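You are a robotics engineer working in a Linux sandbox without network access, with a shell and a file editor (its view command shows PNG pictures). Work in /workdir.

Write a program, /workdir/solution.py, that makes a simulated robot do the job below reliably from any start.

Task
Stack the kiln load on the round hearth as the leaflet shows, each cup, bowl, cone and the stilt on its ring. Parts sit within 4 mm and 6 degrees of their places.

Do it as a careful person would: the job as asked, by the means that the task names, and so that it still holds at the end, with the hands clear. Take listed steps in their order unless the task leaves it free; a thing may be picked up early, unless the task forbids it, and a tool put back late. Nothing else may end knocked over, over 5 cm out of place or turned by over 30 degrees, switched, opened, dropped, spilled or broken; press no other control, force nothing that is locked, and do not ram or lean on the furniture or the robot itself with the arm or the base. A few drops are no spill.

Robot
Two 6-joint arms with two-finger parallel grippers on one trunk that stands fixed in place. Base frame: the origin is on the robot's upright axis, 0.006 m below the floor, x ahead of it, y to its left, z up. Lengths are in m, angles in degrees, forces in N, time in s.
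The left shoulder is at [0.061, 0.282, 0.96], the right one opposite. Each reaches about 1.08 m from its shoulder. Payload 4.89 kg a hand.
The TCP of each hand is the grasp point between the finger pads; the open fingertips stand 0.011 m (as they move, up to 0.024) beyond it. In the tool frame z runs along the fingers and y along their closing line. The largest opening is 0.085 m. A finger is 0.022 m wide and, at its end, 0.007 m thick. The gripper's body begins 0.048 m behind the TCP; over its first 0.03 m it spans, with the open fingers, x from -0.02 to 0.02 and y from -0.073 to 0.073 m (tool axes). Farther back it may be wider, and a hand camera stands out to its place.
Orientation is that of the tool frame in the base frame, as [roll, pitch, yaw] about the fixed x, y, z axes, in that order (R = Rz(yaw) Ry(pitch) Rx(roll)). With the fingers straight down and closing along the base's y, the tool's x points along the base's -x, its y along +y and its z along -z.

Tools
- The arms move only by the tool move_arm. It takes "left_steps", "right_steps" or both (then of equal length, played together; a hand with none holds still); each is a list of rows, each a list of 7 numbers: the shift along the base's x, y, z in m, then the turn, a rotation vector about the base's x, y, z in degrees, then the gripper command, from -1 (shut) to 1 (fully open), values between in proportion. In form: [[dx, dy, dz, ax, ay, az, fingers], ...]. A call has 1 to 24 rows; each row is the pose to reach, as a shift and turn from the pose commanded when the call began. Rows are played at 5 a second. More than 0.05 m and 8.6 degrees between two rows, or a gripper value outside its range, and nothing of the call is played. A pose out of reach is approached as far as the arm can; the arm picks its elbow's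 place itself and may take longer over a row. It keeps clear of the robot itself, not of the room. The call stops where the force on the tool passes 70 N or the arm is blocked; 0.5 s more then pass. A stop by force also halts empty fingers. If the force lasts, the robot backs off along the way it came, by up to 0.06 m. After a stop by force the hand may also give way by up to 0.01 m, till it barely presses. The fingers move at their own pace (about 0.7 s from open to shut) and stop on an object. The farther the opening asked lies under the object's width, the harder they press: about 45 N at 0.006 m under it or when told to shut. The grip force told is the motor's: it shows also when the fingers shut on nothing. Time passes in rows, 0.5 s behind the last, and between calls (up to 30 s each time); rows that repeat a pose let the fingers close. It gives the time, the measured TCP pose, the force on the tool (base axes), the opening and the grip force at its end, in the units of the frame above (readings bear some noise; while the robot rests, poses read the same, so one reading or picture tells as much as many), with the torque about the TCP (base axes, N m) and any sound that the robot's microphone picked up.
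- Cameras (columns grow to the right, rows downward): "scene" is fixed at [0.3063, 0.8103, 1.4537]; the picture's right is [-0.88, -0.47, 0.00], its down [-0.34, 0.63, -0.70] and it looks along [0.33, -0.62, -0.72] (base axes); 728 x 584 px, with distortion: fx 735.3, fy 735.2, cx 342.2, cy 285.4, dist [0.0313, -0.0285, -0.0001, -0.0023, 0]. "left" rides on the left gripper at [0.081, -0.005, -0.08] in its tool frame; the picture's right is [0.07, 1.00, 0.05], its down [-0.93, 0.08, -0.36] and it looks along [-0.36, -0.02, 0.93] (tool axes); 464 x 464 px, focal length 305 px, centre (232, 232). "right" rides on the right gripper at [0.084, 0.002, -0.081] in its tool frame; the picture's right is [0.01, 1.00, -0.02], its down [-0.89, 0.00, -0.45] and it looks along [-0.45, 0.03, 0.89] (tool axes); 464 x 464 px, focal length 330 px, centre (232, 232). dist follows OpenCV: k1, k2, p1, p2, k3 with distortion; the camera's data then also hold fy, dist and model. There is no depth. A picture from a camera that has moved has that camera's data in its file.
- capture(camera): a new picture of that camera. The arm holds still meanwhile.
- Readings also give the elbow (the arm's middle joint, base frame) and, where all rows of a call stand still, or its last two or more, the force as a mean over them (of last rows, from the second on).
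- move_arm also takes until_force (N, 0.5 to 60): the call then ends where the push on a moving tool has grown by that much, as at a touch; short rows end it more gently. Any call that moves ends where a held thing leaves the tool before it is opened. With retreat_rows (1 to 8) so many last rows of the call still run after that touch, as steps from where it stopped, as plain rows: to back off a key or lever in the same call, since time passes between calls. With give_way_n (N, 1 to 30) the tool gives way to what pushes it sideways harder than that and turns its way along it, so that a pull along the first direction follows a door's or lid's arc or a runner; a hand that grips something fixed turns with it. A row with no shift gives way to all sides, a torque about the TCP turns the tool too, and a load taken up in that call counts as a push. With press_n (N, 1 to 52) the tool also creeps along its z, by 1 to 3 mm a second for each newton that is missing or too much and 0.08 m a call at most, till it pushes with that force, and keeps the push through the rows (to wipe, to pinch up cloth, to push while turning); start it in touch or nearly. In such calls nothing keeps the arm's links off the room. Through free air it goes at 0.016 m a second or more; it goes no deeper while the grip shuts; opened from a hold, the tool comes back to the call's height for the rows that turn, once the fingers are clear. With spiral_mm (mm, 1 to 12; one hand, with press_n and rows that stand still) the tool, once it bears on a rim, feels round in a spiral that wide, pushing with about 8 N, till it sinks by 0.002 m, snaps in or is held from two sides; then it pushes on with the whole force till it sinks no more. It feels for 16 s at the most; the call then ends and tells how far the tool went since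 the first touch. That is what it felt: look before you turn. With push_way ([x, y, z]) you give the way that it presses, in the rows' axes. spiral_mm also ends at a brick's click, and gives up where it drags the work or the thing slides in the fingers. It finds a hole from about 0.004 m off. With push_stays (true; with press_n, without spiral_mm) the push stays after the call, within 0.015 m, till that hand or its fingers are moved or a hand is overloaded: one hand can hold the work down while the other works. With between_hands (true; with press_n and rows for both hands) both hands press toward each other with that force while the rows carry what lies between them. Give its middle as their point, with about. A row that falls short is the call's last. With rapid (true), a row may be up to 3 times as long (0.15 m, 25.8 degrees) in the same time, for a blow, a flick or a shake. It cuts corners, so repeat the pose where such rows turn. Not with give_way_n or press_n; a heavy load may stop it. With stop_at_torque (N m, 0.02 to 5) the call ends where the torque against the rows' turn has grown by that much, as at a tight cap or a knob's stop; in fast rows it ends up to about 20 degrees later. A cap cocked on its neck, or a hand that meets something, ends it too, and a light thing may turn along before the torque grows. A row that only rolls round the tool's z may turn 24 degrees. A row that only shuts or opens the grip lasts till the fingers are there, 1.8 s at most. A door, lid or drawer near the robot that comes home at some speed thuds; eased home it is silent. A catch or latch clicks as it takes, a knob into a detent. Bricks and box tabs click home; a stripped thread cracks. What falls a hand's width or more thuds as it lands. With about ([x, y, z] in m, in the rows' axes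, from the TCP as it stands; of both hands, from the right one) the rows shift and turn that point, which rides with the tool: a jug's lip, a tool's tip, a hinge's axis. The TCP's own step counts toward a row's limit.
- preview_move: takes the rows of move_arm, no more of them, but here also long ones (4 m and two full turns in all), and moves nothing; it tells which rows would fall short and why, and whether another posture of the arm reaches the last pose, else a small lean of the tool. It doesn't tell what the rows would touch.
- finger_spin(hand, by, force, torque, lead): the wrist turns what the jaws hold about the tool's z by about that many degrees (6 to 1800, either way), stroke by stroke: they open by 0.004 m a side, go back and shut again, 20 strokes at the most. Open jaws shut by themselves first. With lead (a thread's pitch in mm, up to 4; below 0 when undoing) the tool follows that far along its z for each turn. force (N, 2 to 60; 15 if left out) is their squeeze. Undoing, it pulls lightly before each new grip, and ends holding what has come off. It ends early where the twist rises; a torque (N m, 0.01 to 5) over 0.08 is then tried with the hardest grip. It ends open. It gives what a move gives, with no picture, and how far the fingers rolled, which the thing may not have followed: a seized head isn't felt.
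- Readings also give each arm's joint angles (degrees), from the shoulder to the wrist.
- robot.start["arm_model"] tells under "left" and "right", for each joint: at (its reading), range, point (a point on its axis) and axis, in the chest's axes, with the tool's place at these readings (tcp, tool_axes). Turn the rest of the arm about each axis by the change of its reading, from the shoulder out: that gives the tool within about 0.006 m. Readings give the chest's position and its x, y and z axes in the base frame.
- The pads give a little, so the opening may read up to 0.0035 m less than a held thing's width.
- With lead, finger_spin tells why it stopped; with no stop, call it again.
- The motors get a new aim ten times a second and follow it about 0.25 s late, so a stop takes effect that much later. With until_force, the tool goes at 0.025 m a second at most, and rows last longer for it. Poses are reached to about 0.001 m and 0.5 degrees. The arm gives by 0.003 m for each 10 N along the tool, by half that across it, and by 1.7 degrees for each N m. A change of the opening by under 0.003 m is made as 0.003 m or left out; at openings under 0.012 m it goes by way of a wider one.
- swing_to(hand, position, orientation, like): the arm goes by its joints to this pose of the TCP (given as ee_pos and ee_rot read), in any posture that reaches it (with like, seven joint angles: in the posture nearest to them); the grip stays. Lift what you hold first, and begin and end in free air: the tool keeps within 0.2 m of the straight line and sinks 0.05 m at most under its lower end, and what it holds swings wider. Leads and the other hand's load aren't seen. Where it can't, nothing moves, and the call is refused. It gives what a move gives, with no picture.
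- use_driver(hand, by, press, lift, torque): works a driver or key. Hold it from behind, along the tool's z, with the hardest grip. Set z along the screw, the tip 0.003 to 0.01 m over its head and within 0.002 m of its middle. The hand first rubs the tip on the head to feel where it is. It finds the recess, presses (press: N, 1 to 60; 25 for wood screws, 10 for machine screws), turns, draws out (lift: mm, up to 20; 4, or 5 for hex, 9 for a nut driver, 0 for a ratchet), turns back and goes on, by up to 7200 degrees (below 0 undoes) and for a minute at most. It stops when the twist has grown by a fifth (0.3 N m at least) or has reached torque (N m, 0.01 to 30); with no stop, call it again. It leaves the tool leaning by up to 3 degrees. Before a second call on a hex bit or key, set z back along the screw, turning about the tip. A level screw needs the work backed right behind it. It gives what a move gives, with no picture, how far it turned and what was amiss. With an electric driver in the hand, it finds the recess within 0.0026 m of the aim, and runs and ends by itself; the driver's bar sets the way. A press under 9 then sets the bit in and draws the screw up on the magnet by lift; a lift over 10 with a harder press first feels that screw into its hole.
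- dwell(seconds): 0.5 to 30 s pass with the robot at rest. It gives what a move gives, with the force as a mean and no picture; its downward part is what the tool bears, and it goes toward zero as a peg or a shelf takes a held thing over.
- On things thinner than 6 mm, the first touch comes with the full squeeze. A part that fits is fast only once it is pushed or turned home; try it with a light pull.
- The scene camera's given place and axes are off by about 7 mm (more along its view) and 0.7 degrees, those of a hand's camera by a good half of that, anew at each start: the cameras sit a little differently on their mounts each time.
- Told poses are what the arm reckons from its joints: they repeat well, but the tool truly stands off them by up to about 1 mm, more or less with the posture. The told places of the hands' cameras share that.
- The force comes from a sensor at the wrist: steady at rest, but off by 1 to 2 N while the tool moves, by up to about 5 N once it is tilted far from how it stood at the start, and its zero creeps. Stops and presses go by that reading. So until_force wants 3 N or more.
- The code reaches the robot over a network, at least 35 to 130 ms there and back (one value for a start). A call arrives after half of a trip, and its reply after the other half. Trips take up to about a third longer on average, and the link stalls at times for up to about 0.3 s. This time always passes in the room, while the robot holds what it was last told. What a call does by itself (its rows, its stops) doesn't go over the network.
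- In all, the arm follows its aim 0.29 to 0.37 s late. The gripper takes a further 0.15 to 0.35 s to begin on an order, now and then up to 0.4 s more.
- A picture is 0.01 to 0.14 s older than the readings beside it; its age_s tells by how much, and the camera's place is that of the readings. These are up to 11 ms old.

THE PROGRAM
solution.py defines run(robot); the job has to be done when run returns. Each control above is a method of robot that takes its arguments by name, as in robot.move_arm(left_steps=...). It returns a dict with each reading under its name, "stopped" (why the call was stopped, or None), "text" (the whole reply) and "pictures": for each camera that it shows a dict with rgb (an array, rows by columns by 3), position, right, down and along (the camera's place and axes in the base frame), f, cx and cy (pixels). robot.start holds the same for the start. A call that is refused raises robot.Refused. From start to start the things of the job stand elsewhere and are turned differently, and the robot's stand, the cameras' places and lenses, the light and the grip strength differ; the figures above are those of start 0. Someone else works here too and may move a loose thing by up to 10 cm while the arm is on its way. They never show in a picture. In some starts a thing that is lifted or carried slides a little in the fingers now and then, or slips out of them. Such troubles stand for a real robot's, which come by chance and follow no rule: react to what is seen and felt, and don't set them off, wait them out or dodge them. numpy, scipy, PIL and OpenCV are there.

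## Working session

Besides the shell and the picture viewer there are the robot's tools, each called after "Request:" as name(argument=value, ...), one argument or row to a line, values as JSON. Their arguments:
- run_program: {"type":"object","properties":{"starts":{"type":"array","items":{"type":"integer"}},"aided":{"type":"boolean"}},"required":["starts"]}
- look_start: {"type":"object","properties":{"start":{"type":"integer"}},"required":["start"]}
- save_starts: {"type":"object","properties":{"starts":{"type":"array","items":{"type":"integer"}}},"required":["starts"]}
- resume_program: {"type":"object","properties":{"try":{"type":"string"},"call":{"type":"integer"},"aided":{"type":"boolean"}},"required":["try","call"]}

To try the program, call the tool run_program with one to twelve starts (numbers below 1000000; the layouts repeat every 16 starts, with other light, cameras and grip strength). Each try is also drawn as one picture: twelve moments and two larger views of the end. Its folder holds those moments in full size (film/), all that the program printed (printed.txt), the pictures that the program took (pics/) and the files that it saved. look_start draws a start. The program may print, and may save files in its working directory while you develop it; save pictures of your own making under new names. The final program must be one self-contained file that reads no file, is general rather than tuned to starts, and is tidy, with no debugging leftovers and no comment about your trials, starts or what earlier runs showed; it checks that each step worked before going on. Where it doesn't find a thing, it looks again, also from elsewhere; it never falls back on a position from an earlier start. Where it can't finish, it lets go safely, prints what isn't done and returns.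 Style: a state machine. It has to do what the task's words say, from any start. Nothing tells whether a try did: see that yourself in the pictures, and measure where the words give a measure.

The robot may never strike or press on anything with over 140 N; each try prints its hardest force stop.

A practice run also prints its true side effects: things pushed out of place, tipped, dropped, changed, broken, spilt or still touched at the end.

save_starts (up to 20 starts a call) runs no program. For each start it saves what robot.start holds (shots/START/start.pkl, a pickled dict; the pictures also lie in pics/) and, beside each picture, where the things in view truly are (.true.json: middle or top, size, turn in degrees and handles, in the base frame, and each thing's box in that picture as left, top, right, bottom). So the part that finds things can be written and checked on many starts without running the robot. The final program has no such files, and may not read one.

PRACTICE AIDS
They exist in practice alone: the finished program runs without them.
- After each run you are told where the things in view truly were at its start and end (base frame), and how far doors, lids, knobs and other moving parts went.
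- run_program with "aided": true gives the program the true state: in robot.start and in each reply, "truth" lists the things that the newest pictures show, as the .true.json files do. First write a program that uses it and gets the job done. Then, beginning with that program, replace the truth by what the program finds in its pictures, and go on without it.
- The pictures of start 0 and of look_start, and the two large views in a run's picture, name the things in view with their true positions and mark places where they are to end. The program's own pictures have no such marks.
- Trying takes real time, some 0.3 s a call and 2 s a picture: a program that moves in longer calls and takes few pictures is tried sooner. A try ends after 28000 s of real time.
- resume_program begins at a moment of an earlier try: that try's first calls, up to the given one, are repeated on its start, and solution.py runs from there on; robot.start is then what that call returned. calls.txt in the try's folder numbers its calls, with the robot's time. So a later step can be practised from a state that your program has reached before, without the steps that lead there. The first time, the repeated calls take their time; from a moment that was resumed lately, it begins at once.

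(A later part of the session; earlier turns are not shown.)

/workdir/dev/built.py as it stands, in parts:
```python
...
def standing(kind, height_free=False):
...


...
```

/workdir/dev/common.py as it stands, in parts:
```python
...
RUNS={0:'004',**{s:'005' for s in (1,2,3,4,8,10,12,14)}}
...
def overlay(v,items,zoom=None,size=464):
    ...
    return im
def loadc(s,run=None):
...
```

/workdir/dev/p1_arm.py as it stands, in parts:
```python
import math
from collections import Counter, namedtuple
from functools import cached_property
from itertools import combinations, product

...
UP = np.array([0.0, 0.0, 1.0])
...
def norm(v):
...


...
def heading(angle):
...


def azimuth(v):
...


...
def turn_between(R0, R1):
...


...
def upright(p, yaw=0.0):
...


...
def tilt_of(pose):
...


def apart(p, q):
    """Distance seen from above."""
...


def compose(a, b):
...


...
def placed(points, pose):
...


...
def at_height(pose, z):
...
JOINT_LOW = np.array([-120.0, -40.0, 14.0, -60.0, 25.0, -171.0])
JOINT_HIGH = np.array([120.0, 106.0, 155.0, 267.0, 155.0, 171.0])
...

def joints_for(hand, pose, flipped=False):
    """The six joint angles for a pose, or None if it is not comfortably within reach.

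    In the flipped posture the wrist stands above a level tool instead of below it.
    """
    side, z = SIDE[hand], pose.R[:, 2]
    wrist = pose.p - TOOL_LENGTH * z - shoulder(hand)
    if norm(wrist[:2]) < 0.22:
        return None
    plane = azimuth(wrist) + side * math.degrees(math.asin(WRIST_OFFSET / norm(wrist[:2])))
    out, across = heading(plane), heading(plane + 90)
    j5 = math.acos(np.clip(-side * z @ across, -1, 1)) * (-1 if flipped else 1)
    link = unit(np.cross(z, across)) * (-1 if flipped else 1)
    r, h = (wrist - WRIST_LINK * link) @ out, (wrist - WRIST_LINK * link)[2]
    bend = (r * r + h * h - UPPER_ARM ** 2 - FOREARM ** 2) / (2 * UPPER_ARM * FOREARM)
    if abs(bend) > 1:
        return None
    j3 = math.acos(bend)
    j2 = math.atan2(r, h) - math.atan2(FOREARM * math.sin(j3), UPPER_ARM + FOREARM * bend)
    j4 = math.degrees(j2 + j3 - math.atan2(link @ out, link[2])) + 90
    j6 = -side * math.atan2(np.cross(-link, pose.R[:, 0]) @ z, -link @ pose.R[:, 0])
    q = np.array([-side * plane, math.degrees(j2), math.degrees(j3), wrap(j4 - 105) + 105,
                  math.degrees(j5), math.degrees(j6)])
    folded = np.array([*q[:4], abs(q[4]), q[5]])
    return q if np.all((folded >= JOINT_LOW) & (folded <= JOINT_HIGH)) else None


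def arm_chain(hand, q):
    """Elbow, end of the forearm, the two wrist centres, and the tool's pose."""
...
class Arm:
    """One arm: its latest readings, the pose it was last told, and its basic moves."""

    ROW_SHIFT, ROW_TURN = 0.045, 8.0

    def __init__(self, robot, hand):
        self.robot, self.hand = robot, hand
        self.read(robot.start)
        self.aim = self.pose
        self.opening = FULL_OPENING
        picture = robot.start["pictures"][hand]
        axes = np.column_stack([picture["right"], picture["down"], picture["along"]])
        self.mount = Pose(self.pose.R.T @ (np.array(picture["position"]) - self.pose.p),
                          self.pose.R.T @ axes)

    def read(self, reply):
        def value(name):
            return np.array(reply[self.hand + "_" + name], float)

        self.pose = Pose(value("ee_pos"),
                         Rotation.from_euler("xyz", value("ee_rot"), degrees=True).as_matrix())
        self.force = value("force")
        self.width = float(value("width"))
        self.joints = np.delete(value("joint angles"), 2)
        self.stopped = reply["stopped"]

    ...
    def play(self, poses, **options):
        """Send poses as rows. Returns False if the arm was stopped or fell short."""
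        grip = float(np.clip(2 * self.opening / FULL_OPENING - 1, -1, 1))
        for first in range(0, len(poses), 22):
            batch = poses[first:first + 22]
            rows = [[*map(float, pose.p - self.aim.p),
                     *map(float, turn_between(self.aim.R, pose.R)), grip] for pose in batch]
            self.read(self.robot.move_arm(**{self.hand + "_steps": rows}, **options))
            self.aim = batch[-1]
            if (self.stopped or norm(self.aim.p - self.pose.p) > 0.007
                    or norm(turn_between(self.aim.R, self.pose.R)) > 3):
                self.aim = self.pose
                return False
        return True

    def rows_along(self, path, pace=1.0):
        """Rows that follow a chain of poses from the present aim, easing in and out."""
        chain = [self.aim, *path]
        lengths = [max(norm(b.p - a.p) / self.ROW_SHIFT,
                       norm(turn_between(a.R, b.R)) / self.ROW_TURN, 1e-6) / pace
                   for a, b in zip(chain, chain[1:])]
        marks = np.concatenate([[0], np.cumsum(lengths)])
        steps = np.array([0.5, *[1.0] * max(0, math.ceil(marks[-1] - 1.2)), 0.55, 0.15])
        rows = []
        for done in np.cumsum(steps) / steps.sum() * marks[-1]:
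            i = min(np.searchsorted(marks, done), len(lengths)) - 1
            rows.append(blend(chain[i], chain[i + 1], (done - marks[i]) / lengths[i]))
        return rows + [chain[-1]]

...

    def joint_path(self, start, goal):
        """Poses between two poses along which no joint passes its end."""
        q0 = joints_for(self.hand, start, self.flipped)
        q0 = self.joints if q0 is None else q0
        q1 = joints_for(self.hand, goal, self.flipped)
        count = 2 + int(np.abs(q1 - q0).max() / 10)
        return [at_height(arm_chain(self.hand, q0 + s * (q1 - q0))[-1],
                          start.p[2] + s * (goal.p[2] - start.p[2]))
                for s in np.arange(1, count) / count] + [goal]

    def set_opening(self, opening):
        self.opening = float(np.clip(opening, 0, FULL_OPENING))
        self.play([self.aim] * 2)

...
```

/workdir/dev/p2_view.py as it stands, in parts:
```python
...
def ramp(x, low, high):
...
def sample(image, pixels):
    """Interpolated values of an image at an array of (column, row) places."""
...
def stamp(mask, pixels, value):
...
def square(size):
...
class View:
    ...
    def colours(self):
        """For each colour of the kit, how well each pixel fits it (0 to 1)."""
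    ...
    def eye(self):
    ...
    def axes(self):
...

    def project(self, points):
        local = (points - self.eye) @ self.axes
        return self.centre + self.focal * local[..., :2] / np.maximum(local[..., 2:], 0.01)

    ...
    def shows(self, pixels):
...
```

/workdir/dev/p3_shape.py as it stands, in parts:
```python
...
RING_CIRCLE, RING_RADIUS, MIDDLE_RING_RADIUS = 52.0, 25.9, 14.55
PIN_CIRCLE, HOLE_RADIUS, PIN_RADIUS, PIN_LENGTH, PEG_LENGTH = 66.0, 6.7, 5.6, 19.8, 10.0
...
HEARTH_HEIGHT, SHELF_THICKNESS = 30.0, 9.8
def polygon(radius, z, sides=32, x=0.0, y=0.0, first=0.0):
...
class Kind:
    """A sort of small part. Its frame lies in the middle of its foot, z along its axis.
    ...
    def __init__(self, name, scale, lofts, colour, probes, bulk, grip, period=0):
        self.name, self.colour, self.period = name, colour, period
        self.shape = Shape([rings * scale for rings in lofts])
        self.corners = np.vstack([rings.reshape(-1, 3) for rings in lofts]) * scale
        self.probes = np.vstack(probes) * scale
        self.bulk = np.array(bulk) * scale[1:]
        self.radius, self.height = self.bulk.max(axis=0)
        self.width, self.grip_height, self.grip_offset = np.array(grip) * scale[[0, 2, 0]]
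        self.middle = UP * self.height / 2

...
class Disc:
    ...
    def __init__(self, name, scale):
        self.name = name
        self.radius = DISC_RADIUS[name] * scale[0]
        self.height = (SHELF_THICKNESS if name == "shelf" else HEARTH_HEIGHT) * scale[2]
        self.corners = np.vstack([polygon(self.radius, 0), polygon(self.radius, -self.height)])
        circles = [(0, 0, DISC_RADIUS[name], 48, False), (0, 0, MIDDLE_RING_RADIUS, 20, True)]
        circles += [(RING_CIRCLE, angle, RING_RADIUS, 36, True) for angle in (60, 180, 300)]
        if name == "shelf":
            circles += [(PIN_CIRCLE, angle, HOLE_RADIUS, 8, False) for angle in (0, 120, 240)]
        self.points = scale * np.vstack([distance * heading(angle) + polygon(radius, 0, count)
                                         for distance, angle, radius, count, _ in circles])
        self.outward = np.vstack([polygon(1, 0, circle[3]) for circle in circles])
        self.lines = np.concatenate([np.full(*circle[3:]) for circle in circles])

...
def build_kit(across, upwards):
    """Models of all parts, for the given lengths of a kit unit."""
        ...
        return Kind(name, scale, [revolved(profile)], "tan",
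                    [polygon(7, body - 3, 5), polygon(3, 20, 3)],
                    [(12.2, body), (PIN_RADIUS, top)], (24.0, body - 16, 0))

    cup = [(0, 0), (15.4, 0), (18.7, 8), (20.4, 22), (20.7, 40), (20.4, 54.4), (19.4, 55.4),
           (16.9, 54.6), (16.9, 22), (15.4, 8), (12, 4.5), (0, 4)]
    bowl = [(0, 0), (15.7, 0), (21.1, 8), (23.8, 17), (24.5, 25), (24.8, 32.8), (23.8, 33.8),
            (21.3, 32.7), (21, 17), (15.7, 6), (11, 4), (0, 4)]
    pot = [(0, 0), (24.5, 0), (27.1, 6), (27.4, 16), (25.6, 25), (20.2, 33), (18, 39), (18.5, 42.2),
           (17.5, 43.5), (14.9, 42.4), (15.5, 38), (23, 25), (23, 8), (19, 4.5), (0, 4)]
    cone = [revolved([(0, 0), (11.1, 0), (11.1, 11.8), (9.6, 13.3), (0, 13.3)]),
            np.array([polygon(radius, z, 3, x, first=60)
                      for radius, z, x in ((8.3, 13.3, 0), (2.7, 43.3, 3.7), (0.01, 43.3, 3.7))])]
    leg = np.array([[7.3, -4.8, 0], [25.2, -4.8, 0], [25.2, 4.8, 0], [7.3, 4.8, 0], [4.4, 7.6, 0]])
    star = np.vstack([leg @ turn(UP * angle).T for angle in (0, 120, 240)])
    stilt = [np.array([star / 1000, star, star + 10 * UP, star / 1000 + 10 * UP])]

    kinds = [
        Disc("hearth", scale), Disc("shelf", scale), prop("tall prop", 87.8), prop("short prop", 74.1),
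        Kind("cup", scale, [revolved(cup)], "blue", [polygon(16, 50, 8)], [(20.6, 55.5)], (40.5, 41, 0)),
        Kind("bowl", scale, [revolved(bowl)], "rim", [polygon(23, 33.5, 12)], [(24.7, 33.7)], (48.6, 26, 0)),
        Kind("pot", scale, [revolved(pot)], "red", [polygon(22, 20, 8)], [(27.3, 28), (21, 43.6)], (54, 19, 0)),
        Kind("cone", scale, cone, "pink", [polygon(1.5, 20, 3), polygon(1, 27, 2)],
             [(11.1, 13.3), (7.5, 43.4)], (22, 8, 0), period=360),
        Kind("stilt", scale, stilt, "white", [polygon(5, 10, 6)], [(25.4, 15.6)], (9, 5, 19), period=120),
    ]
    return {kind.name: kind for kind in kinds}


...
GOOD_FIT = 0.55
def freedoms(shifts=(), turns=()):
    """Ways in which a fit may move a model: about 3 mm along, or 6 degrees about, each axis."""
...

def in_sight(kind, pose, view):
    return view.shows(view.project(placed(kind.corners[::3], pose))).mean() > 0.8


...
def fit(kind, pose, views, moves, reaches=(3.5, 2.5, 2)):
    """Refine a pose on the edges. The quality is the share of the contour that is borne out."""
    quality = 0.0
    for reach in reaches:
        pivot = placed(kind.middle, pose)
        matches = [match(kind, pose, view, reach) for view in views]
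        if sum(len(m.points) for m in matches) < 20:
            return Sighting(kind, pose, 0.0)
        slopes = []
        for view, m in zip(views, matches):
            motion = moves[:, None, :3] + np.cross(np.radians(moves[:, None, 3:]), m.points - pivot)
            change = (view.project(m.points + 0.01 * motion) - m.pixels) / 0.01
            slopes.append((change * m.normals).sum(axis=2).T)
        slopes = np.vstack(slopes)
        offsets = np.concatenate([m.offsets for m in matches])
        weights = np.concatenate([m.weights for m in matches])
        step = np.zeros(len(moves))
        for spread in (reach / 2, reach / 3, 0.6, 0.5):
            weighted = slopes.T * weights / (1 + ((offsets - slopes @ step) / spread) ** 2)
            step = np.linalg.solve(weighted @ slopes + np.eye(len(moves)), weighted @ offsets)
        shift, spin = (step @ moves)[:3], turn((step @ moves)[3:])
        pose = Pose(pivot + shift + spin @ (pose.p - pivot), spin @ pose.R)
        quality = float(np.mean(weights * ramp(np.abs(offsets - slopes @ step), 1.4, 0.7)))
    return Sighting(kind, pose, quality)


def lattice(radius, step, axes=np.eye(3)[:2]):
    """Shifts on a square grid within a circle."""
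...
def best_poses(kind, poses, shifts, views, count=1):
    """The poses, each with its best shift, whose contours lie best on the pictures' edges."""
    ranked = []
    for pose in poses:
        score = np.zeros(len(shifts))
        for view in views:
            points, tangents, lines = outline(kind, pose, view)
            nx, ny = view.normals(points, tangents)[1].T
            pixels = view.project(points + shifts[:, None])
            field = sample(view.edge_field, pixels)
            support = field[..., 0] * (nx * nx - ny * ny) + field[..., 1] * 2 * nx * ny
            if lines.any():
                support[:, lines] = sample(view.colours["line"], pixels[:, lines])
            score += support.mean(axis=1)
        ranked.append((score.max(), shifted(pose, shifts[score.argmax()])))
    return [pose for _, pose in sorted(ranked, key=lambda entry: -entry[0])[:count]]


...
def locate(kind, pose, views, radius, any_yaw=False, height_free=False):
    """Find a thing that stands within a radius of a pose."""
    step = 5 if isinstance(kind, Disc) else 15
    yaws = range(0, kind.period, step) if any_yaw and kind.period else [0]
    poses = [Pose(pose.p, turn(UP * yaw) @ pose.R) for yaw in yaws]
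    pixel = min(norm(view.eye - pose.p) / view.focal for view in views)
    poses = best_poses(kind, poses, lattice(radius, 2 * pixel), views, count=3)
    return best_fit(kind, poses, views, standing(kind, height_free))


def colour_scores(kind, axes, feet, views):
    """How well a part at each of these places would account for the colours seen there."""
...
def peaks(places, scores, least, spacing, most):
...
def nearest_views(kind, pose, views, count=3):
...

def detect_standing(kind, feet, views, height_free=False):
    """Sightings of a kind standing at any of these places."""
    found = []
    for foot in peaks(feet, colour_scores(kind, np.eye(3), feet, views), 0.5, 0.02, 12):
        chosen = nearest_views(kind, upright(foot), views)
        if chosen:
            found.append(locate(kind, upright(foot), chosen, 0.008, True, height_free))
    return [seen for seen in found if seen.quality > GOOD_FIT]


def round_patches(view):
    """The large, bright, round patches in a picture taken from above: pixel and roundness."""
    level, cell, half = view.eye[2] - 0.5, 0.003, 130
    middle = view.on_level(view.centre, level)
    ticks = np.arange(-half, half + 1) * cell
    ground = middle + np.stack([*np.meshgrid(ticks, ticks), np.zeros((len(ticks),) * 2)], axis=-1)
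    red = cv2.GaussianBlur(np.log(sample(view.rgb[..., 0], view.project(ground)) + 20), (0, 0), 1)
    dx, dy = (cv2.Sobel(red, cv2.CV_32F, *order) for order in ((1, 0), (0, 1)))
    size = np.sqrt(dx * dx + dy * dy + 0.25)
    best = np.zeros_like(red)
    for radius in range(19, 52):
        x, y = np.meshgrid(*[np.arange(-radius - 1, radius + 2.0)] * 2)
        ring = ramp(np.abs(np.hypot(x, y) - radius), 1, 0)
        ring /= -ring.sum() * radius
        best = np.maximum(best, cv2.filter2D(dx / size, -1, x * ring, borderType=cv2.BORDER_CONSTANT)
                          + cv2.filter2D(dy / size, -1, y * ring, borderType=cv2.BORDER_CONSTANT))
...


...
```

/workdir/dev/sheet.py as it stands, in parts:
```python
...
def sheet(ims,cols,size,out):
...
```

View /workdir/dev/a.png

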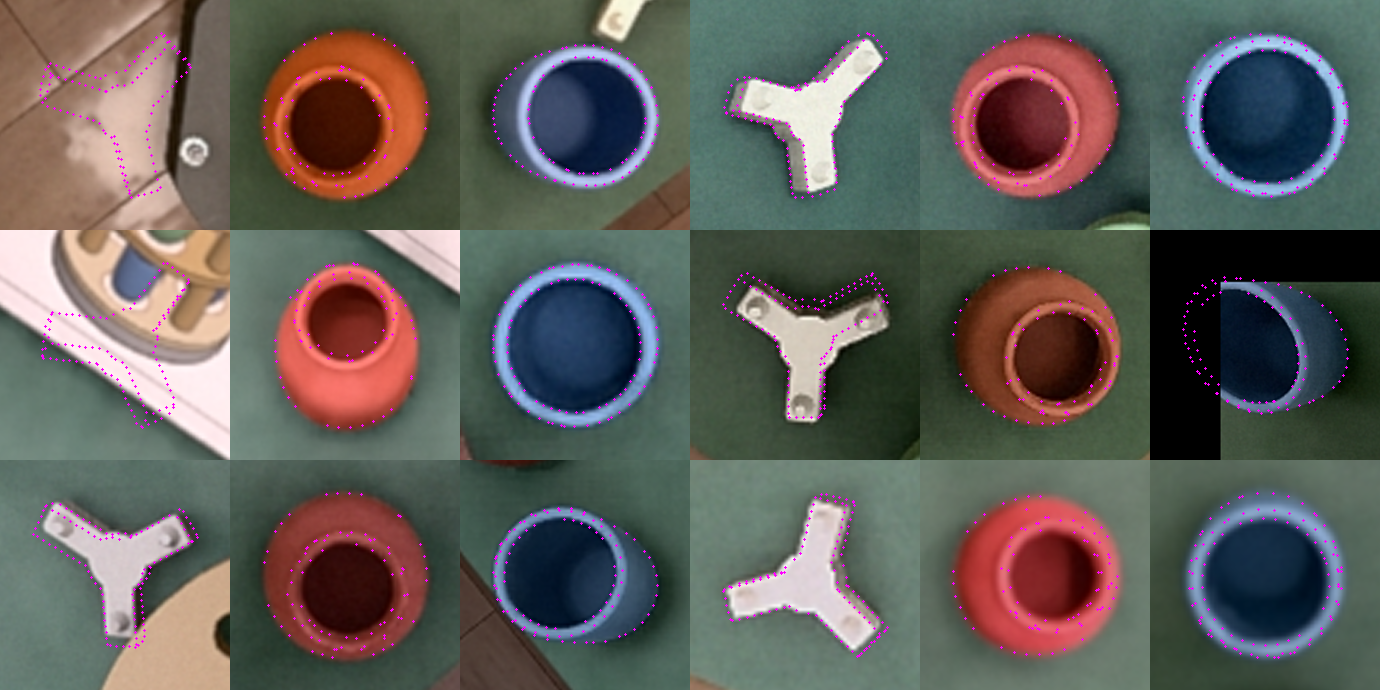

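```bash
cd /workdir/dev && export OMP_NUM_THREADS=1 && python3 - <<'E'
def sub(f,pairs):
    p=open(f).read()
    for a,b in pairs:
        assert a in p,(f,a)
        p=p.replace(a,b)
    open(f,'w').write(p)
sub('p1_arm.py',[
('''import math
from collections import Counter, namedtuple
from functools import cached_property
''','''import copy
import math
from collections import Counter, namedtuple
from enum import Enum, auto
from functools import cached_property, lru_cache
'''),
('''        self.aim = self.pose
        self.opening = FULL''','''        self.opening = FULL'''),
('its latest readings, the pose it was last told, and its basic moves','its latest readings and its basic moves'),
('''        for first in range(0, len(poses), 22):
            batch = poses[first:first + 22]
            rows = [[*map(float, pose.p - self.aim.p),
                     *map(float, turn_between(self.aim.R, pose.R)), grip] for pose in batch]
            self.read(self.robot.move_arm(**{self.hand + "_steps": rows}, **options))
            self.aim = batch[-1]
            if (self.stopped or norm(self.aim.p - self.pose.p) > 0.007
                    or norm(turn_between(self.aim.R, self.pose.R)) > 3):
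                self.aim = self.pose
                return False
''','''        aim = self.pose
        for first in range(0, len(poses), 24):
            batch = poses[first:first + 24]
            rows = [[*map(float, pose.p - aim.p), *map(float, turn_between(aim.R, pose.R)), grip]
                    for pose in batch]
            self.read(self.robot.move_arm(**{self.hand + "_steps": rows}, **options))
            aim = batch[-1]
            if (self.stopped or norm(aim.p - self.pose.p) > 0.012
                    or norm(turn_between(aim.R, self.pose.R)) > 5):
                return False
'''),
('from the present aim, easing','from the present one, easing'),
('chain = [self.aim, *path]','chain = [self.pose, *path]'),
('self.play([self.aim] * 2)','self.play([self.pose] * 2)'),
('''        self.width = float(value("width"))
''','''        self.width = float(value("width"))
        self.squeeze = float(value("grasp_force"))
'''),
])
p=open('p1_arm.py').read()
a=p.index('    def joint_path');b=p.index('    def set_opening')
p=p[:a]+'''    def joint_path(self, goal):
        """Poses from here to a goal along which no joint passes its end."""
        change = joints_for(self.hand, goal, self.flipped, slack=3) - self.joints
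        count = 2 + int(max(apart(goal.p, self.pose.p) / 0.03, np.abs(change).max() / 8))
        between = [at_height(arm_chain(self.hand, self.joints + s * change)[-1],
                             self.pose.p[2] + s * (goal.p[2] - self.pose.p[2]))
                   for s in np.arange(1, count) / count]
        return [self.pose, *between, goal]

    def swing(self, pose, flipped):
        """Change between the plain and the flipped posture."""
        self.read(self.robot.swing_to(
            hand=self.hand, position=pose.p.tolist(),
            orientation=Rotation.from_matrix(pose.R).as_euler("xyz", degrees=True).tolist(),
            like=np.insert(joints_for(self.hand, pose, flipped), 2, 0).tolist()))

'''+p[b:]
p=p.replace('def joints_for(hand, pose, flipped=False):','def joints_for(hand, pose, flipped=False, slack=0.0):')
p=p.replace('(folded >= JOINT_LOW) & (folded <= JOINT_HIGH)','(folded >= JOINT_LOW - slack) & (folded <= JOINT_HIGH + slack)')
open('p1_arm.py','w').write(p)

sub('p2_view.py',[
('''    def project(self, points):''','''    def without(self, bodies):
        """The same picture with some bodies, each given by its corners, blanked out."""
        rest = copy.copy(self)
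        rest.colours, rest.edge_field = self.colours, self.edge_field
        free = np.ones_like(self.sight)
        for corners in bodies:
            if ((corners - self.eye) @ self.axes[:, 2]).min() > 0.01:
                stamp(free, self.project(corners), 0)
        rest.sight = self.sight & cv2.erode(free, square(5))
        return rest

    def project(self, points):'''),
])
sub('p3_shape.py',[
('''(20.2, 33), (18, 39), (18.5, 42.2),
           (17.5, 43.5), (14.9, 42.4), (15.5, 38), (23, 25), (23, 8), (19, 4.5), (0, 4)]''','''(20.2, 33), (18.3, 38), (18.3, 42.8),
           (15, 42.6), (23, 25), (23, 8), (19, 4.5), (0, 4)]'''),
('''    stilt = [np.array([star / 1000, star, star + 10 * UP, star / 1000 + 10 * UP])]
''','''    stilt_top = [np.array([star * size + z * UP for size, z in ((1e-3, 9.9), (1, 9.9), (1, 10), (1e-3, 10))])]
'''),
('Kind("stilt", scale, stilt, "white", [polygon(5, 10, 6)], [(25.4, 15.6)], (9, 5, 19), period=120)','Kind("stilt", scale, stilt_top, "white", [polygon(5, 10, 6)], [(25.4, 15.6)], (9.6, 5, 20), period=120)'),
('''        self.corners = np.vstack([rings.reshape(-1, 3) for rings in lofts]) * scale
        self.probes = np.vstack(probes) * scale
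        self.bulk = np.array(bulk) * scale[1:]
''','''        self.probes = np.vstack(probes) * scale
        self.bulk = np.array(bulk) * scale[1:]
        self.corners = np.vstack([polygon(radius, z, 12) for radius, z in [(self.bulk[0, 0], 0), *self.bulk]])
'''),
('''        self.corners = np.vstack([polygon(self.radius, 0), polygon(self.radius, -self.height)])
''','''        self.width = self.height
        self.bulk = [(self.radius, 0.0)]
        self.corners = np.vstack([polygon(self.radius, 0), polygon(self.radius, -self.height)])
'''),
('''def in_sight(kind, pose, view):
    return view.shows(view.project(placed(kind.corners[::3], pose))).mean() > 0.8
''','''def in_sight(kind, pose, view, share=0.8):
    return view.shows(view.project(placed(kind.corners, pose))).mean() > share


def pixel_size(pose, views):
    return min(norm(view.eye - pose.p) / view.focal for view in views)
'''),
('''    quality = 0.0
    for reach in reaches:
''','''    quality = 0.0
    blur = max(1.0, 0.0007 / pixel_size(pose, views))
    for reach in blur * np.array(reaches):
'''),
('(reach / 2, reach / 3, 0.6, 0.5)','(reach / 2, reach / 3, 0.6 * blur, 0.5 * blur)'),
('ramp(np.abs(offsets - slopes @ step), 1.4, 0.7)','ramp(np.abs(offsets - slopes @ step) / blur, 1.5, 0.8)'),
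('''    pixel = min(norm(view.eye - pose.p) / view.focal for view in views)
    poses = best_poses(kind, poses, lattice(radius, 2 * pixel), views, count=3)''','''    poses = best_poses(kind, poses, lattice(radius, 2 * pixel_size(pose, views)), views, count=3)'''),
('''            score += support.mean(axis=1)''','''            score += (support * view.shows(pixels)).mean(axis=1)'''),
])
p=open('p3_shape.py').read()
a=p.index('def detect_standing');b=p.index('def round_patches')
p=p[:a]+'''def detect_standing(kind, feet, views):
    """Fits of a kind at those of the places where its colour shows."""
    found = []
    for foot in peaks(feet, colour_scores(kind, np.eye(3), feet, views), 0.4, 0.02, 14):
        chosen = nearest_views(kind, upright(foot), views)
        if chosen:
            found.append(locate(kind, upright(foot), chosen, 0.009, any_yaw=True))
    return found


'''+p[b:]
open('p3_shape.py','w').write(p)
E
cat > p4_world.py <<'E'


# --------------------------------------------------------------------------
# What is known of the bench
# --------------------------------------------------------------------------

class Part:
    """A thing of the kit, where it was last seen."""

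    def __init__(self, kind, pose):
        self.kind, self.pose = kind, pose

    @property
    def corners(self):
        return placed(self.kind.corners, self.pose)

    @property
    def middle(self):
        return placed(self.kind.middle, self.pose)

    @property
    def bottom(self):
        return self.corners[:, 2].min()

    @property
    def top(self):
        return self.corners[:, 2].max()

    def columns(self):
        """Upright cylinders (x, y, radius, top) that enclose it."""
        if tilt_of(self.pose) < 15:
            return [(*self.pose.p[:2], radius, self.pose.p[2] + top) for radius, top in self.kind.bulk]
        spine = placed(np.outer([0.15, 0.5, 0.85], UP * self.kind.height), self.pose)
        return [(*point[:2], 1.15 * self.kind.radius, self.top) for point in spine]

    def overlaps(self, other):
        return (apart(self.middle, other.middle) < 0.8 * (self.kind.radius + other.kind.radius)
                and min(self.top, other.top) - max(self.bottom, other.bottom) > 0.011)

    def may_hide(self, other, eye):
        return self.top > other.bottom + 0.004 and (
            self.bottom > other.top - 0.004 or apart(eye, self.middle) < apart(eye, other.middle))


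class Slot:
    """A place in the stack. The offset is in the frame of the disc that it stands on."""

    def __init__(self, kind, level, offset):
        self.kind, self.level, self.offset = kind, level, offset
        self.part = None
        self.attempts = 0

    def __str__(self):
        return f"{self.kind.name} over the {('hearth', 'lower shelf', 'upper shelf')[self.level]}"


class Ground:
    """The bench from above: where its felt is bare, and where foreign things stand on it."""

    CELL, HALF = 0.004, 175

    def __init__(self, middle, back, views, bodies):
        ticks = np.arange(-self.HALF, self.HALF + 1) * self.CELL
        self.middle = middle
        places = middle + np.stack([*np.meshgrid(ticks, ticks), np.zeros((len(ticks),) * 2)], axis=-1)
        seen, felt = np.zeros((2, *places.shape[:2]), np.uint8)
        for view in views:
            pixels = view.project(places)
            shown = view.without(bodies).shows(pixels)
            seen |= shown
            felt |= shown & (sample(view.colours["felt"], pixels) > 0.5)
        _, labels, sizes, _ = cv2.connectedComponentsWithStats(cv2.morphologyEx(felt, cv2.MORPH_OPEN, square(3)))
        felt = ((sizes[labels, cv2.CC_STAT_AREA] > 0.2 * felt.sum()) & (labels > 0)).astype(np.uint8)
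        bench = np.zeros_like(felt)
        stamp(bench, np.vstack([np.argwhere(felt)[:, ::-1], [self.HALF] * 2]), 1)
        inland = self.depth(bench)
        behind = (places - middle) @ back > 0.15
        foreign = cv2.morphologyEx(seen & (1 - felt) & ((inland > 0.012) | behind), cv2.MORPH_OPEN, square(3))
        self.distance = self.depth(1 - foreign) - self.depth(foreign)
        self.standing_room = places[(bench > 0) & (self.depth(1 - felt) < 0.045)]
        self.parking_room = places[::4, ::4][((inland > 0.06) & (self.distance > 0.06))[::4, ::4]]

    def depth(self, mask):
        return self.CELL * cv2.distanceTransform(mask, cv2.DIST_L2, 5).clip(0, 2 * self.HALF)

    def to_foreign(self, points):
        """Distance from above to the nearest foreign thing, negative over one."""
        return sample(self.distance, (points - self.middle)[:, :2] / self.CELL + self.HALF)

    def foreign_top(self, distance):
        """How high a foreign thing may be: the wider, the higher, as with the sloping leaflet."""
        return self.middle[2] + np.clip(0.05 - 2 * distance, 0.05, 0.3)


def distinct(sightings, taken=()):
    """The good sightings as parts, best first, without those that stand in a better one."""
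    parts = []
    for seen in sorted(sightings, key=lambda seen: -seen.quality):
        part = Part(seen.kind, seen.pose)
        if seen.quality > GOOD_FIT and not any(part.overlaps(other) for other in [*taken, *parts]):
            parts.append(part)
    return parts


def measure_upwards(hearth, back, across, views):
    """The upward length of a kit unit with which the tall parts fit the pictures best."""
    def bench_height(upwards):
        return hearth.p[2] - HEARTH_HEIGHT * upwards

    def fitness(upwards):
        kit = build_kit(across, upwards)
        return sum(max(locate(kit[name], at_height(pose, bench_height(upwards)), chosen, 0.006).quality
                       for name in names) for names, pose, chosen in samples)

    feet = Ground(at_height(hearth, bench_height(0.001)).p, back, views, []).standing_room
    samples = []
    for names, count in ((["cup"], 3), (["tall prop", "short prop"], 6)):
        kind = build_kit(across, 0.001)[names[-1]]
        found = sorted(detect_standing(kind, feet, views), key=lambda seen: -seen.quality)[:count]
        samples += [(names, seen.pose, nearest_views(kind, seen.pose, views, 4)) for seen in found]
    samples = [entry for entry in samples if entry[2]]
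    trials = np.arange(0.8e-3, 1.21e-3, 0.025e-3)
    scores = np.array([fitness(upwards) for upwards in trials])
    return float(np.average(trials, weights=(scores - 0.93 * scores.max()).clip(1e-9)))


class World:
    """The kit, the stack as the leaflet shows it, and the loose parts on the bench."""

    def __init__(self, discs, across, views):
        self.rightward = heading(azimuth(discs[0].p - discs[2].p))
        self.back = np.cross(UP, self.rightward)
        self.across, self.upwards = across, measure_upwards(discs[1], self.back, across, views)
        self.kit = build_kit(across, self.upwards)
        self.hearth = Part(self.kit["hearth"], discs[1])
        self.bench = self.hearth.bottom
        self.loose = [Part(self.kit["shelf"], pose) for pose in discs[::2]]
        self.stands = [(*shelf.pose.p[:2], 0.055, shelf.bottom) for shelf in self.loose]
        self.slots = self.lay_out()
        self.survey, self.explained = views, []
        self.map_ground()
        self.take_stock(views)

    def lay_out(self):
        """The places in the order of the leaflet; of three alike, the farthest comes first."""
        hearth = self.hearth.pose

        def middle(name, level, height=0.0, yaw=0.0):
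            return [Slot(self.kit[name], level, upright(UP * height, yaw))]

        def three(name, level, circle, first):
            offsets = [circle * self.across * heading(first + step) for step in (0, 120, 240)]
            offsets.sort(key=lambda offset: -norm(placed(offset, hearth)))
            return [Slot(self.kit[name], level, upright(offset)) for offset in offsets]

        cone_yaw = max((30, 150, 270), key=lambda yaw: hearth.R @ heading(yaw) @ self.rightward)
        slots = []
        for level, (ware, prop) in enumerate((("cup", "tall prop"), ("bowl", "short prop"))):
            slots += middle("cone", level, yaw=cone_yaw) + three(ware, level, RING_CIRCLE, 60)
            slots += three(prop, level, PIN_CIRCLE, 0)
            slots += middle("shelf", level, self.kit[prop].bulk[0, 1] + self.kit["shelf"].height)
        return slots + middle("stilt", 2) + middle("pot", 2, self.kit["stilt"].height)

    @property
    def stacked(self):
        return [self.hearth] + [slot.part for slot in self.slots if slot.part]

    @property
    def discs(self):
        return [part for part in self.stacked if isinstance(part.kind, Disc)]

    @property
    def open_slots(self):
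        return [slot for slot in self.slots if not slot.part]

    def place_of(self, slot):
        return compose(self.discs[slot.level].pose, slot.offset)

    def missing(self):
        return Counter(slot.kind for slot in self.open_slots) - Counter(part.kind for part in self.loose)

    def map_ground(self):
        self.explained += [part.corners for part in [self.hearth, *self.loose]]
        self.ground = Ground(at_height(self.hearth.pose, self.bench).p, self.back, self.survey, self.explained)

    def clear_view(self, part, view):
        """The picture without what stands before the part."""
        return view.without([other.corners for other in self.stacked + self.loose
                             if other is not part and other.may_hide(part, view.eye)])

    def look_for(self, part, views, radius=0.006, share=0.8):
        """Fit a part near its last place. None if no picture shows enough of that place."""
        views = [self.clear_view(part, view) for view in views if in_sight(part.kind, part.pose, view, share)]
        views = [view for view in views if in_sight(part.kind, part.pose, view, share)]
        views.sort(key=lambda view: norm(view.eye - part.pose.p))
        return locate(part.kind, part.pose, views[:3], radius) if views else None

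    def drift(self, view):
        """How far the stack seems shifted in a picture, through the arm's error in that posture."""
        disc = self.discs[-1]
        seen = fit(disc.kind, disc.pose, [self.clear_view(disc, view)], freedoms(np.eye(3)[:2]), (4, 3, 2))
        shift = seen.pose.p - disc.pose.p
        return shift if seen.quality > 0.4 and norm(shift) < 0.004 else np.zeros(3)

    def take_stock(self, views):
        """Bring the list of loose parts up to date with new pictures."""
        unseen = []
        for part in [part for part in self.loose if isinstance(part.kind, Kind)]:
            seen = self.look_for(part, views)
            if seen is None:
                unseen.append(part)
            elif seen.quality > GOOD_FIT:
                part.pose = seen.pose
            else:
                self.loose.remove(part)
        feet = self.ground.standing_room
        for part in self.stacked + self.loose:
            feet = feet[apart(feet, part.middle) > part.kind.radius + 0.005]
        rest = [view.without([part.corners for part in self.stacked[1:] + self.loose
                              if part.top > self.bench + 0.06 or isinstance(part.kind, Kind)])
                for view in views]
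        kinds = [kind for kind in {slot.kind for slot in self.open_slots} if isinstance(kind, Kind)]
        sightings = [seen for kind in kinds for seen in detect_standing(kind, feet, rest)]
        news = False
        for part in distinct(sightings, self.stacked + self.loose):
            moved = [old for old in unseen if old.kind is part.kind and apart(old.middle, part.middle) < 0.12]
            if moved and not self.missing()[part.kind]:
                unseen.remove(moved[0])
                self.loose.remove(moved[0])
            if self.missing()[part.kind]:
                self.loose.append(part)
                news = True
        if news:
            self.map_ground()
E
cat > t_world.py <<'E'
from common import *
ims=[]
def groundpic(w):
    g=w.ground;im=np.full(g.distance.shape+(3,),255,np.uint8)
    def px(p): return np.round((p-g.middle)[...,:2]/g.CELL+g.HALF).astype(int)
    q=px(g.standing_room);im[q[:,1],q[:,0]]=(170,220,170)
    im[g.distance<0]=(80,80,200)
    q=px(g.parking_room);im[q[:,1],q[:,0]]=0
    for p in w.loose+w.stacked: cv2.circle(im,tuple(px(p.middle).tolist()),int(p.kind.radius/g.CELL),(200,0,0),1)
    return np.ascontiguousarray(im.transpose(1,0,2)[::-1,::-1])
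if __name__=='__main__':
  for s in RUNS:
    V,T,discs,kit,tz,c=loadc(s);U=[v for v in V if v.tag in('high','mid','cal','hearth')]
    t0=time.time();w=World(discs,c['ac'],U)
    err=[min([apart(p.pose.p,np.array(t['centre'])) for t in T if p.kind.name.split()[0] in t['name']]+[1]) for p in w.loose if p.kind.name not in('pot','stilt')]
    print(s,'up %.3f true %.3f'%(w.upwards*1e3,c['sz']*1e3),'bench %.4f %.3f'%(w.bench,min(t['foot_top_z'][0] for t in T)),'missing',{k.name:n for k,n in w.missing().items()},'maxerr %.1f'%(max(err)*1e3),'t %.1f'%(time.time()-t0),
      {p.kind.name:round(w.look_for(p,U).quality,2) for p in sorted(w.loose,key=lambda p:-w.look_for(p,U).quality)})
    ims.append(groundpic(w))
  sheet(ims,3,400,'a.png')
E
python3 t_world.py
```

```text
0 up 0.984 true 1.000 bench 0.6781 0.677 missing {} maxerr 1.6 t 6.9 {'shelf': 1.0, 'cup': 0.97, 'tall prop': 0.93, 'short prop': 0.86, 'cone': 0.9, 'pot': 0.86, 'bowl': 0.83, 'stilt': 0.79}
1 up 1.134 true 1.125 bench 0.7582 0.759 missing {} maxerr 1.2 t 6.2 {'shelf': 1.0, 'tall prop': 0.9, 'short prop': 0.92, 'cone': 0.81, 'bowl': 0.85, 'pot': 0.88, 'cup': 0.8, 'stilt': 0.8}
2 up 0.876 true 0.875 bench 0.7214 0.722 missing {} maxerr 1.8 t 6.4 {'shelf': 1.0, 'cup': 0.95, 'bowl': 0.87, 'tall prop': 0.88, 'short prop': 0.89, 'cone': 0.76, 'pot': 0.8, 'stilt': 0.61}
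3 up 0.993 true 0.989 bench 0.6988 0.699 missing {} maxerr 0.7 t 6.8 {'shelf': 1.0, 'tall prop': 0.92, 'cone': 0.88, 'short prop': 0.84, 'bowl': 0.84, 'pot': 0.82, 'cup': 0.8, 'stilt': 0.55}
4 up 1.050 true 1.045 bench 0.7997 0.801 missing {} maxerr 1.3 t 5.6 {'shelf': 1.0, 'short prop': 0.84, 'bowl': 0.87, 'cone': 0.87, 'tall prop': 0.92, 'cup': 0.72, 'pot': 0.82, 'stilt': 0.81}
8 up 0.999 true 0.989 bench 0.7136 0.714 missing {} maxerr 1.0 t 6.7 {'shelf': 1.0, 'cone': 0.92, 'tall prop': 0.91, 'bowl': 0.87, 'short prop': 0.87, 'pot': 0.88, 'cup': 0.85, 'stilt': 0.63}
10 up 0.911 true 0.909 bench 0.6445 0.645 missing {} maxerr 0.9 t 6.9 {'shelf': 0.99, 'cone': 0.91, 'bowl': 0.77, 'tall prop': 0.82, 'stilt': 0.93, 'cup': 0.78, 'short prop': 0.82, 'pot': 0.81}
12 up 1.049 true 1.045 bench 0.7194 0.720 missing {} maxerr 2.0 t 6.7 {'cup': 0.98, 'shelf': 0.99, 'short prop': 0.89, 'bowl': 0.88, 'tall prop': 0.86, 'cone': 0.89, 'pot': 0.89, 'stilt': 0.82}
14 up 0.906 true 0.898 bench 0.7327 0.733 missing {} maxerr 0.8 t 6.1 {'shelf': 1.0, 'cone': 0.92, 'cup': 0.92, 'tall prop': 0.84, 'bowl': 0.85, 'short prop': 0.88, 'pot': 0.86, 'stilt': 0.84}
```

View /workdir/dev/a.png

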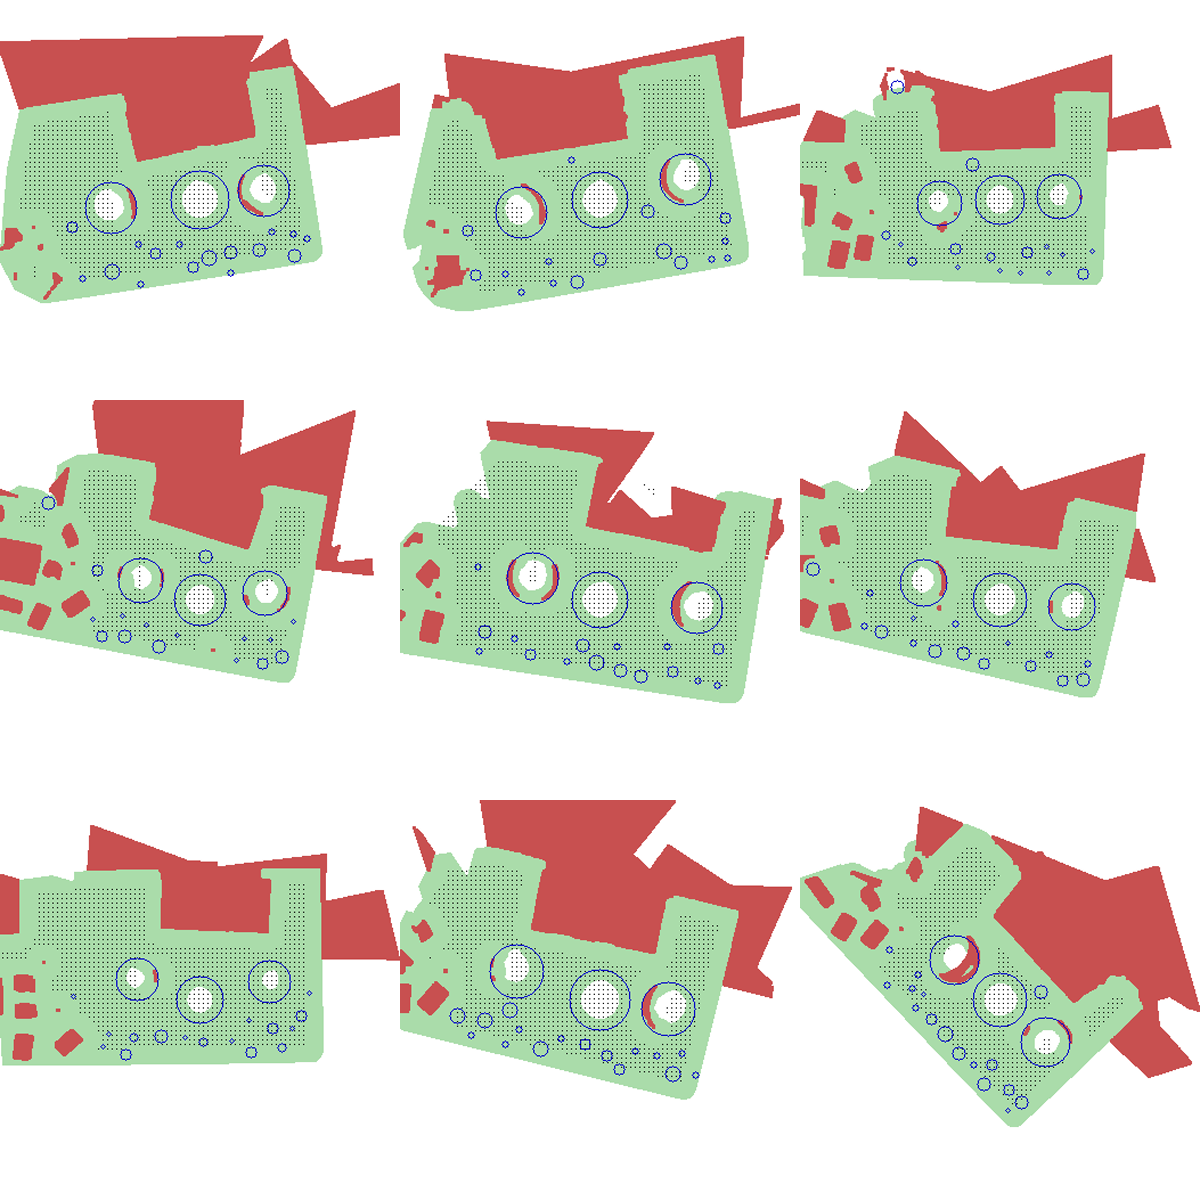

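```bash
cd /workdir/dev && export OMP_NUM_THREADS=1 && cat > t_st.py <<'E'
from common import *
ims=[]
for s,(c_,r_) in {2:(942-800,226),3:(213,650-400),8:(940-800,608-400)}.items():
    V,T,discs,kit,tz,c=loadc(s);U=[v for v in V if v.tag in('high','mid','cal','hearth')]
    p=discs[1].p+np.array([(200-r_)*351/400*.004,(200-c_)*351/400*.004,0]);p[2]=tz
    k=kit['stilt'];feet=p+lattice(.03,.004);sc=colour_scores(k,np.eye(3),feet,U)
    vs=nearest_views(k,upright(p),U,4)
    f=locate(k,upright(p),vs[:3],.02,True);print(s,sc.max(),(feet[sc.argmax()]-f.pose.p)*1e3,f.quality,[ (round(g.quality,2),np.round((g.pose.p-f.pose.p)*1e3,1)) for g in [fit(k,f.pose,vs,standing(k,True))]+[locate(k,f.pose,[v],.005) for v in vs]], apart(f.pose.p,discs[2].p)-kit['shelf'].radius)
    for v in vs:
        ims.append(overlay(v,[(k,f.pose)],1.8,280));px=v.project(f.pose.p+.01*UP)[None];print('   ',sample(v.rgb,px),sample(v.tint,px)-v.camera.felt,sample(v.colours['white'],px))
sheet(ims,4,280,'a.png')
E
python3 t_st.py
```

```text
2 0.898090143998464 [-4.5489  0.5745  0.    ] 0.6814746286080975 [(0.6, array([-0.1,  0.2,  1.2])), (0.82, array([-0.,  0.,  0.])), (0.81, array([ 0.1, -0.1,  0. ])), (0.41, array([-0.2,  0.2,  0. ])), (0.31, array([-1.2, -0.3,  0. ]))] 0.01380983494183799
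    [[211.5332 211.2157 210.82  ]] [[0.2543 0.108 ]] [1.]
    [[199.2682 195.9177 198.6309]] [[0.2691 0.1231]] [1.]
    [[209.8604 209.5177 210.7381]] [[0.2544 0.1154]] [1.]
    [[204.1306 197.0309 193.376 ]] [[0.2869 0.0916]] [1.]
3 0.9760881304740906 [  6.0848 -12.5006   0.    ] 0.8596937618140752 [(0.89, array([-0., -0., -0.])), (0.86, array([ 0.1, -0. ,  0. ])), (0.86, array([-0.1,  0. ,  0. ])), (0.87, array([-0.1, -0. ,  0. ])), (0.96, array([-0.1, -0.1,  0. ]))] 0.2692027498386433
    [[248.8268 224.8162 200.7325]] [[0.2502 0.0887]] [1.]
    [[218.5214 208.4425 207.5663]] [[0.2277 0.1208]] [1.]
    [[253.72   228.4524 206.2344]] [[0.2535 0.0993]] [1.]
    [[247.3356 226.2027 211.7501]] [[0.2384 0.1342]] [1.]
8 0.9779931356509527 [-7.093  -6.2308  0.    ] 0.5888777320244751 [(0.66, array([-0.5, -1.7,  0. ])), (0.67, array([-0. , -0.4,  0. ])), (0.66, array([-0.6, -1.7,  0. ])), (0.68, array([-0.6, -1.8,  0. ])), (0.5, array([-0.9, -1.9,  0. ]))] 0.018089650383154646
    [[214.9499 201.9776 204.0453]] [[0.2591 0.0992]] [1.]
    [[192.3998 182.17   184.1221]] [[0.2516 0.0997]] [1.]
    [[201.2522 188.7151 188.9101]] [[0.261  0.0904]] [1.]
    [[168.3902 154.9351 152.9406]] [[0.2785 0.0771]] [1.]
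```

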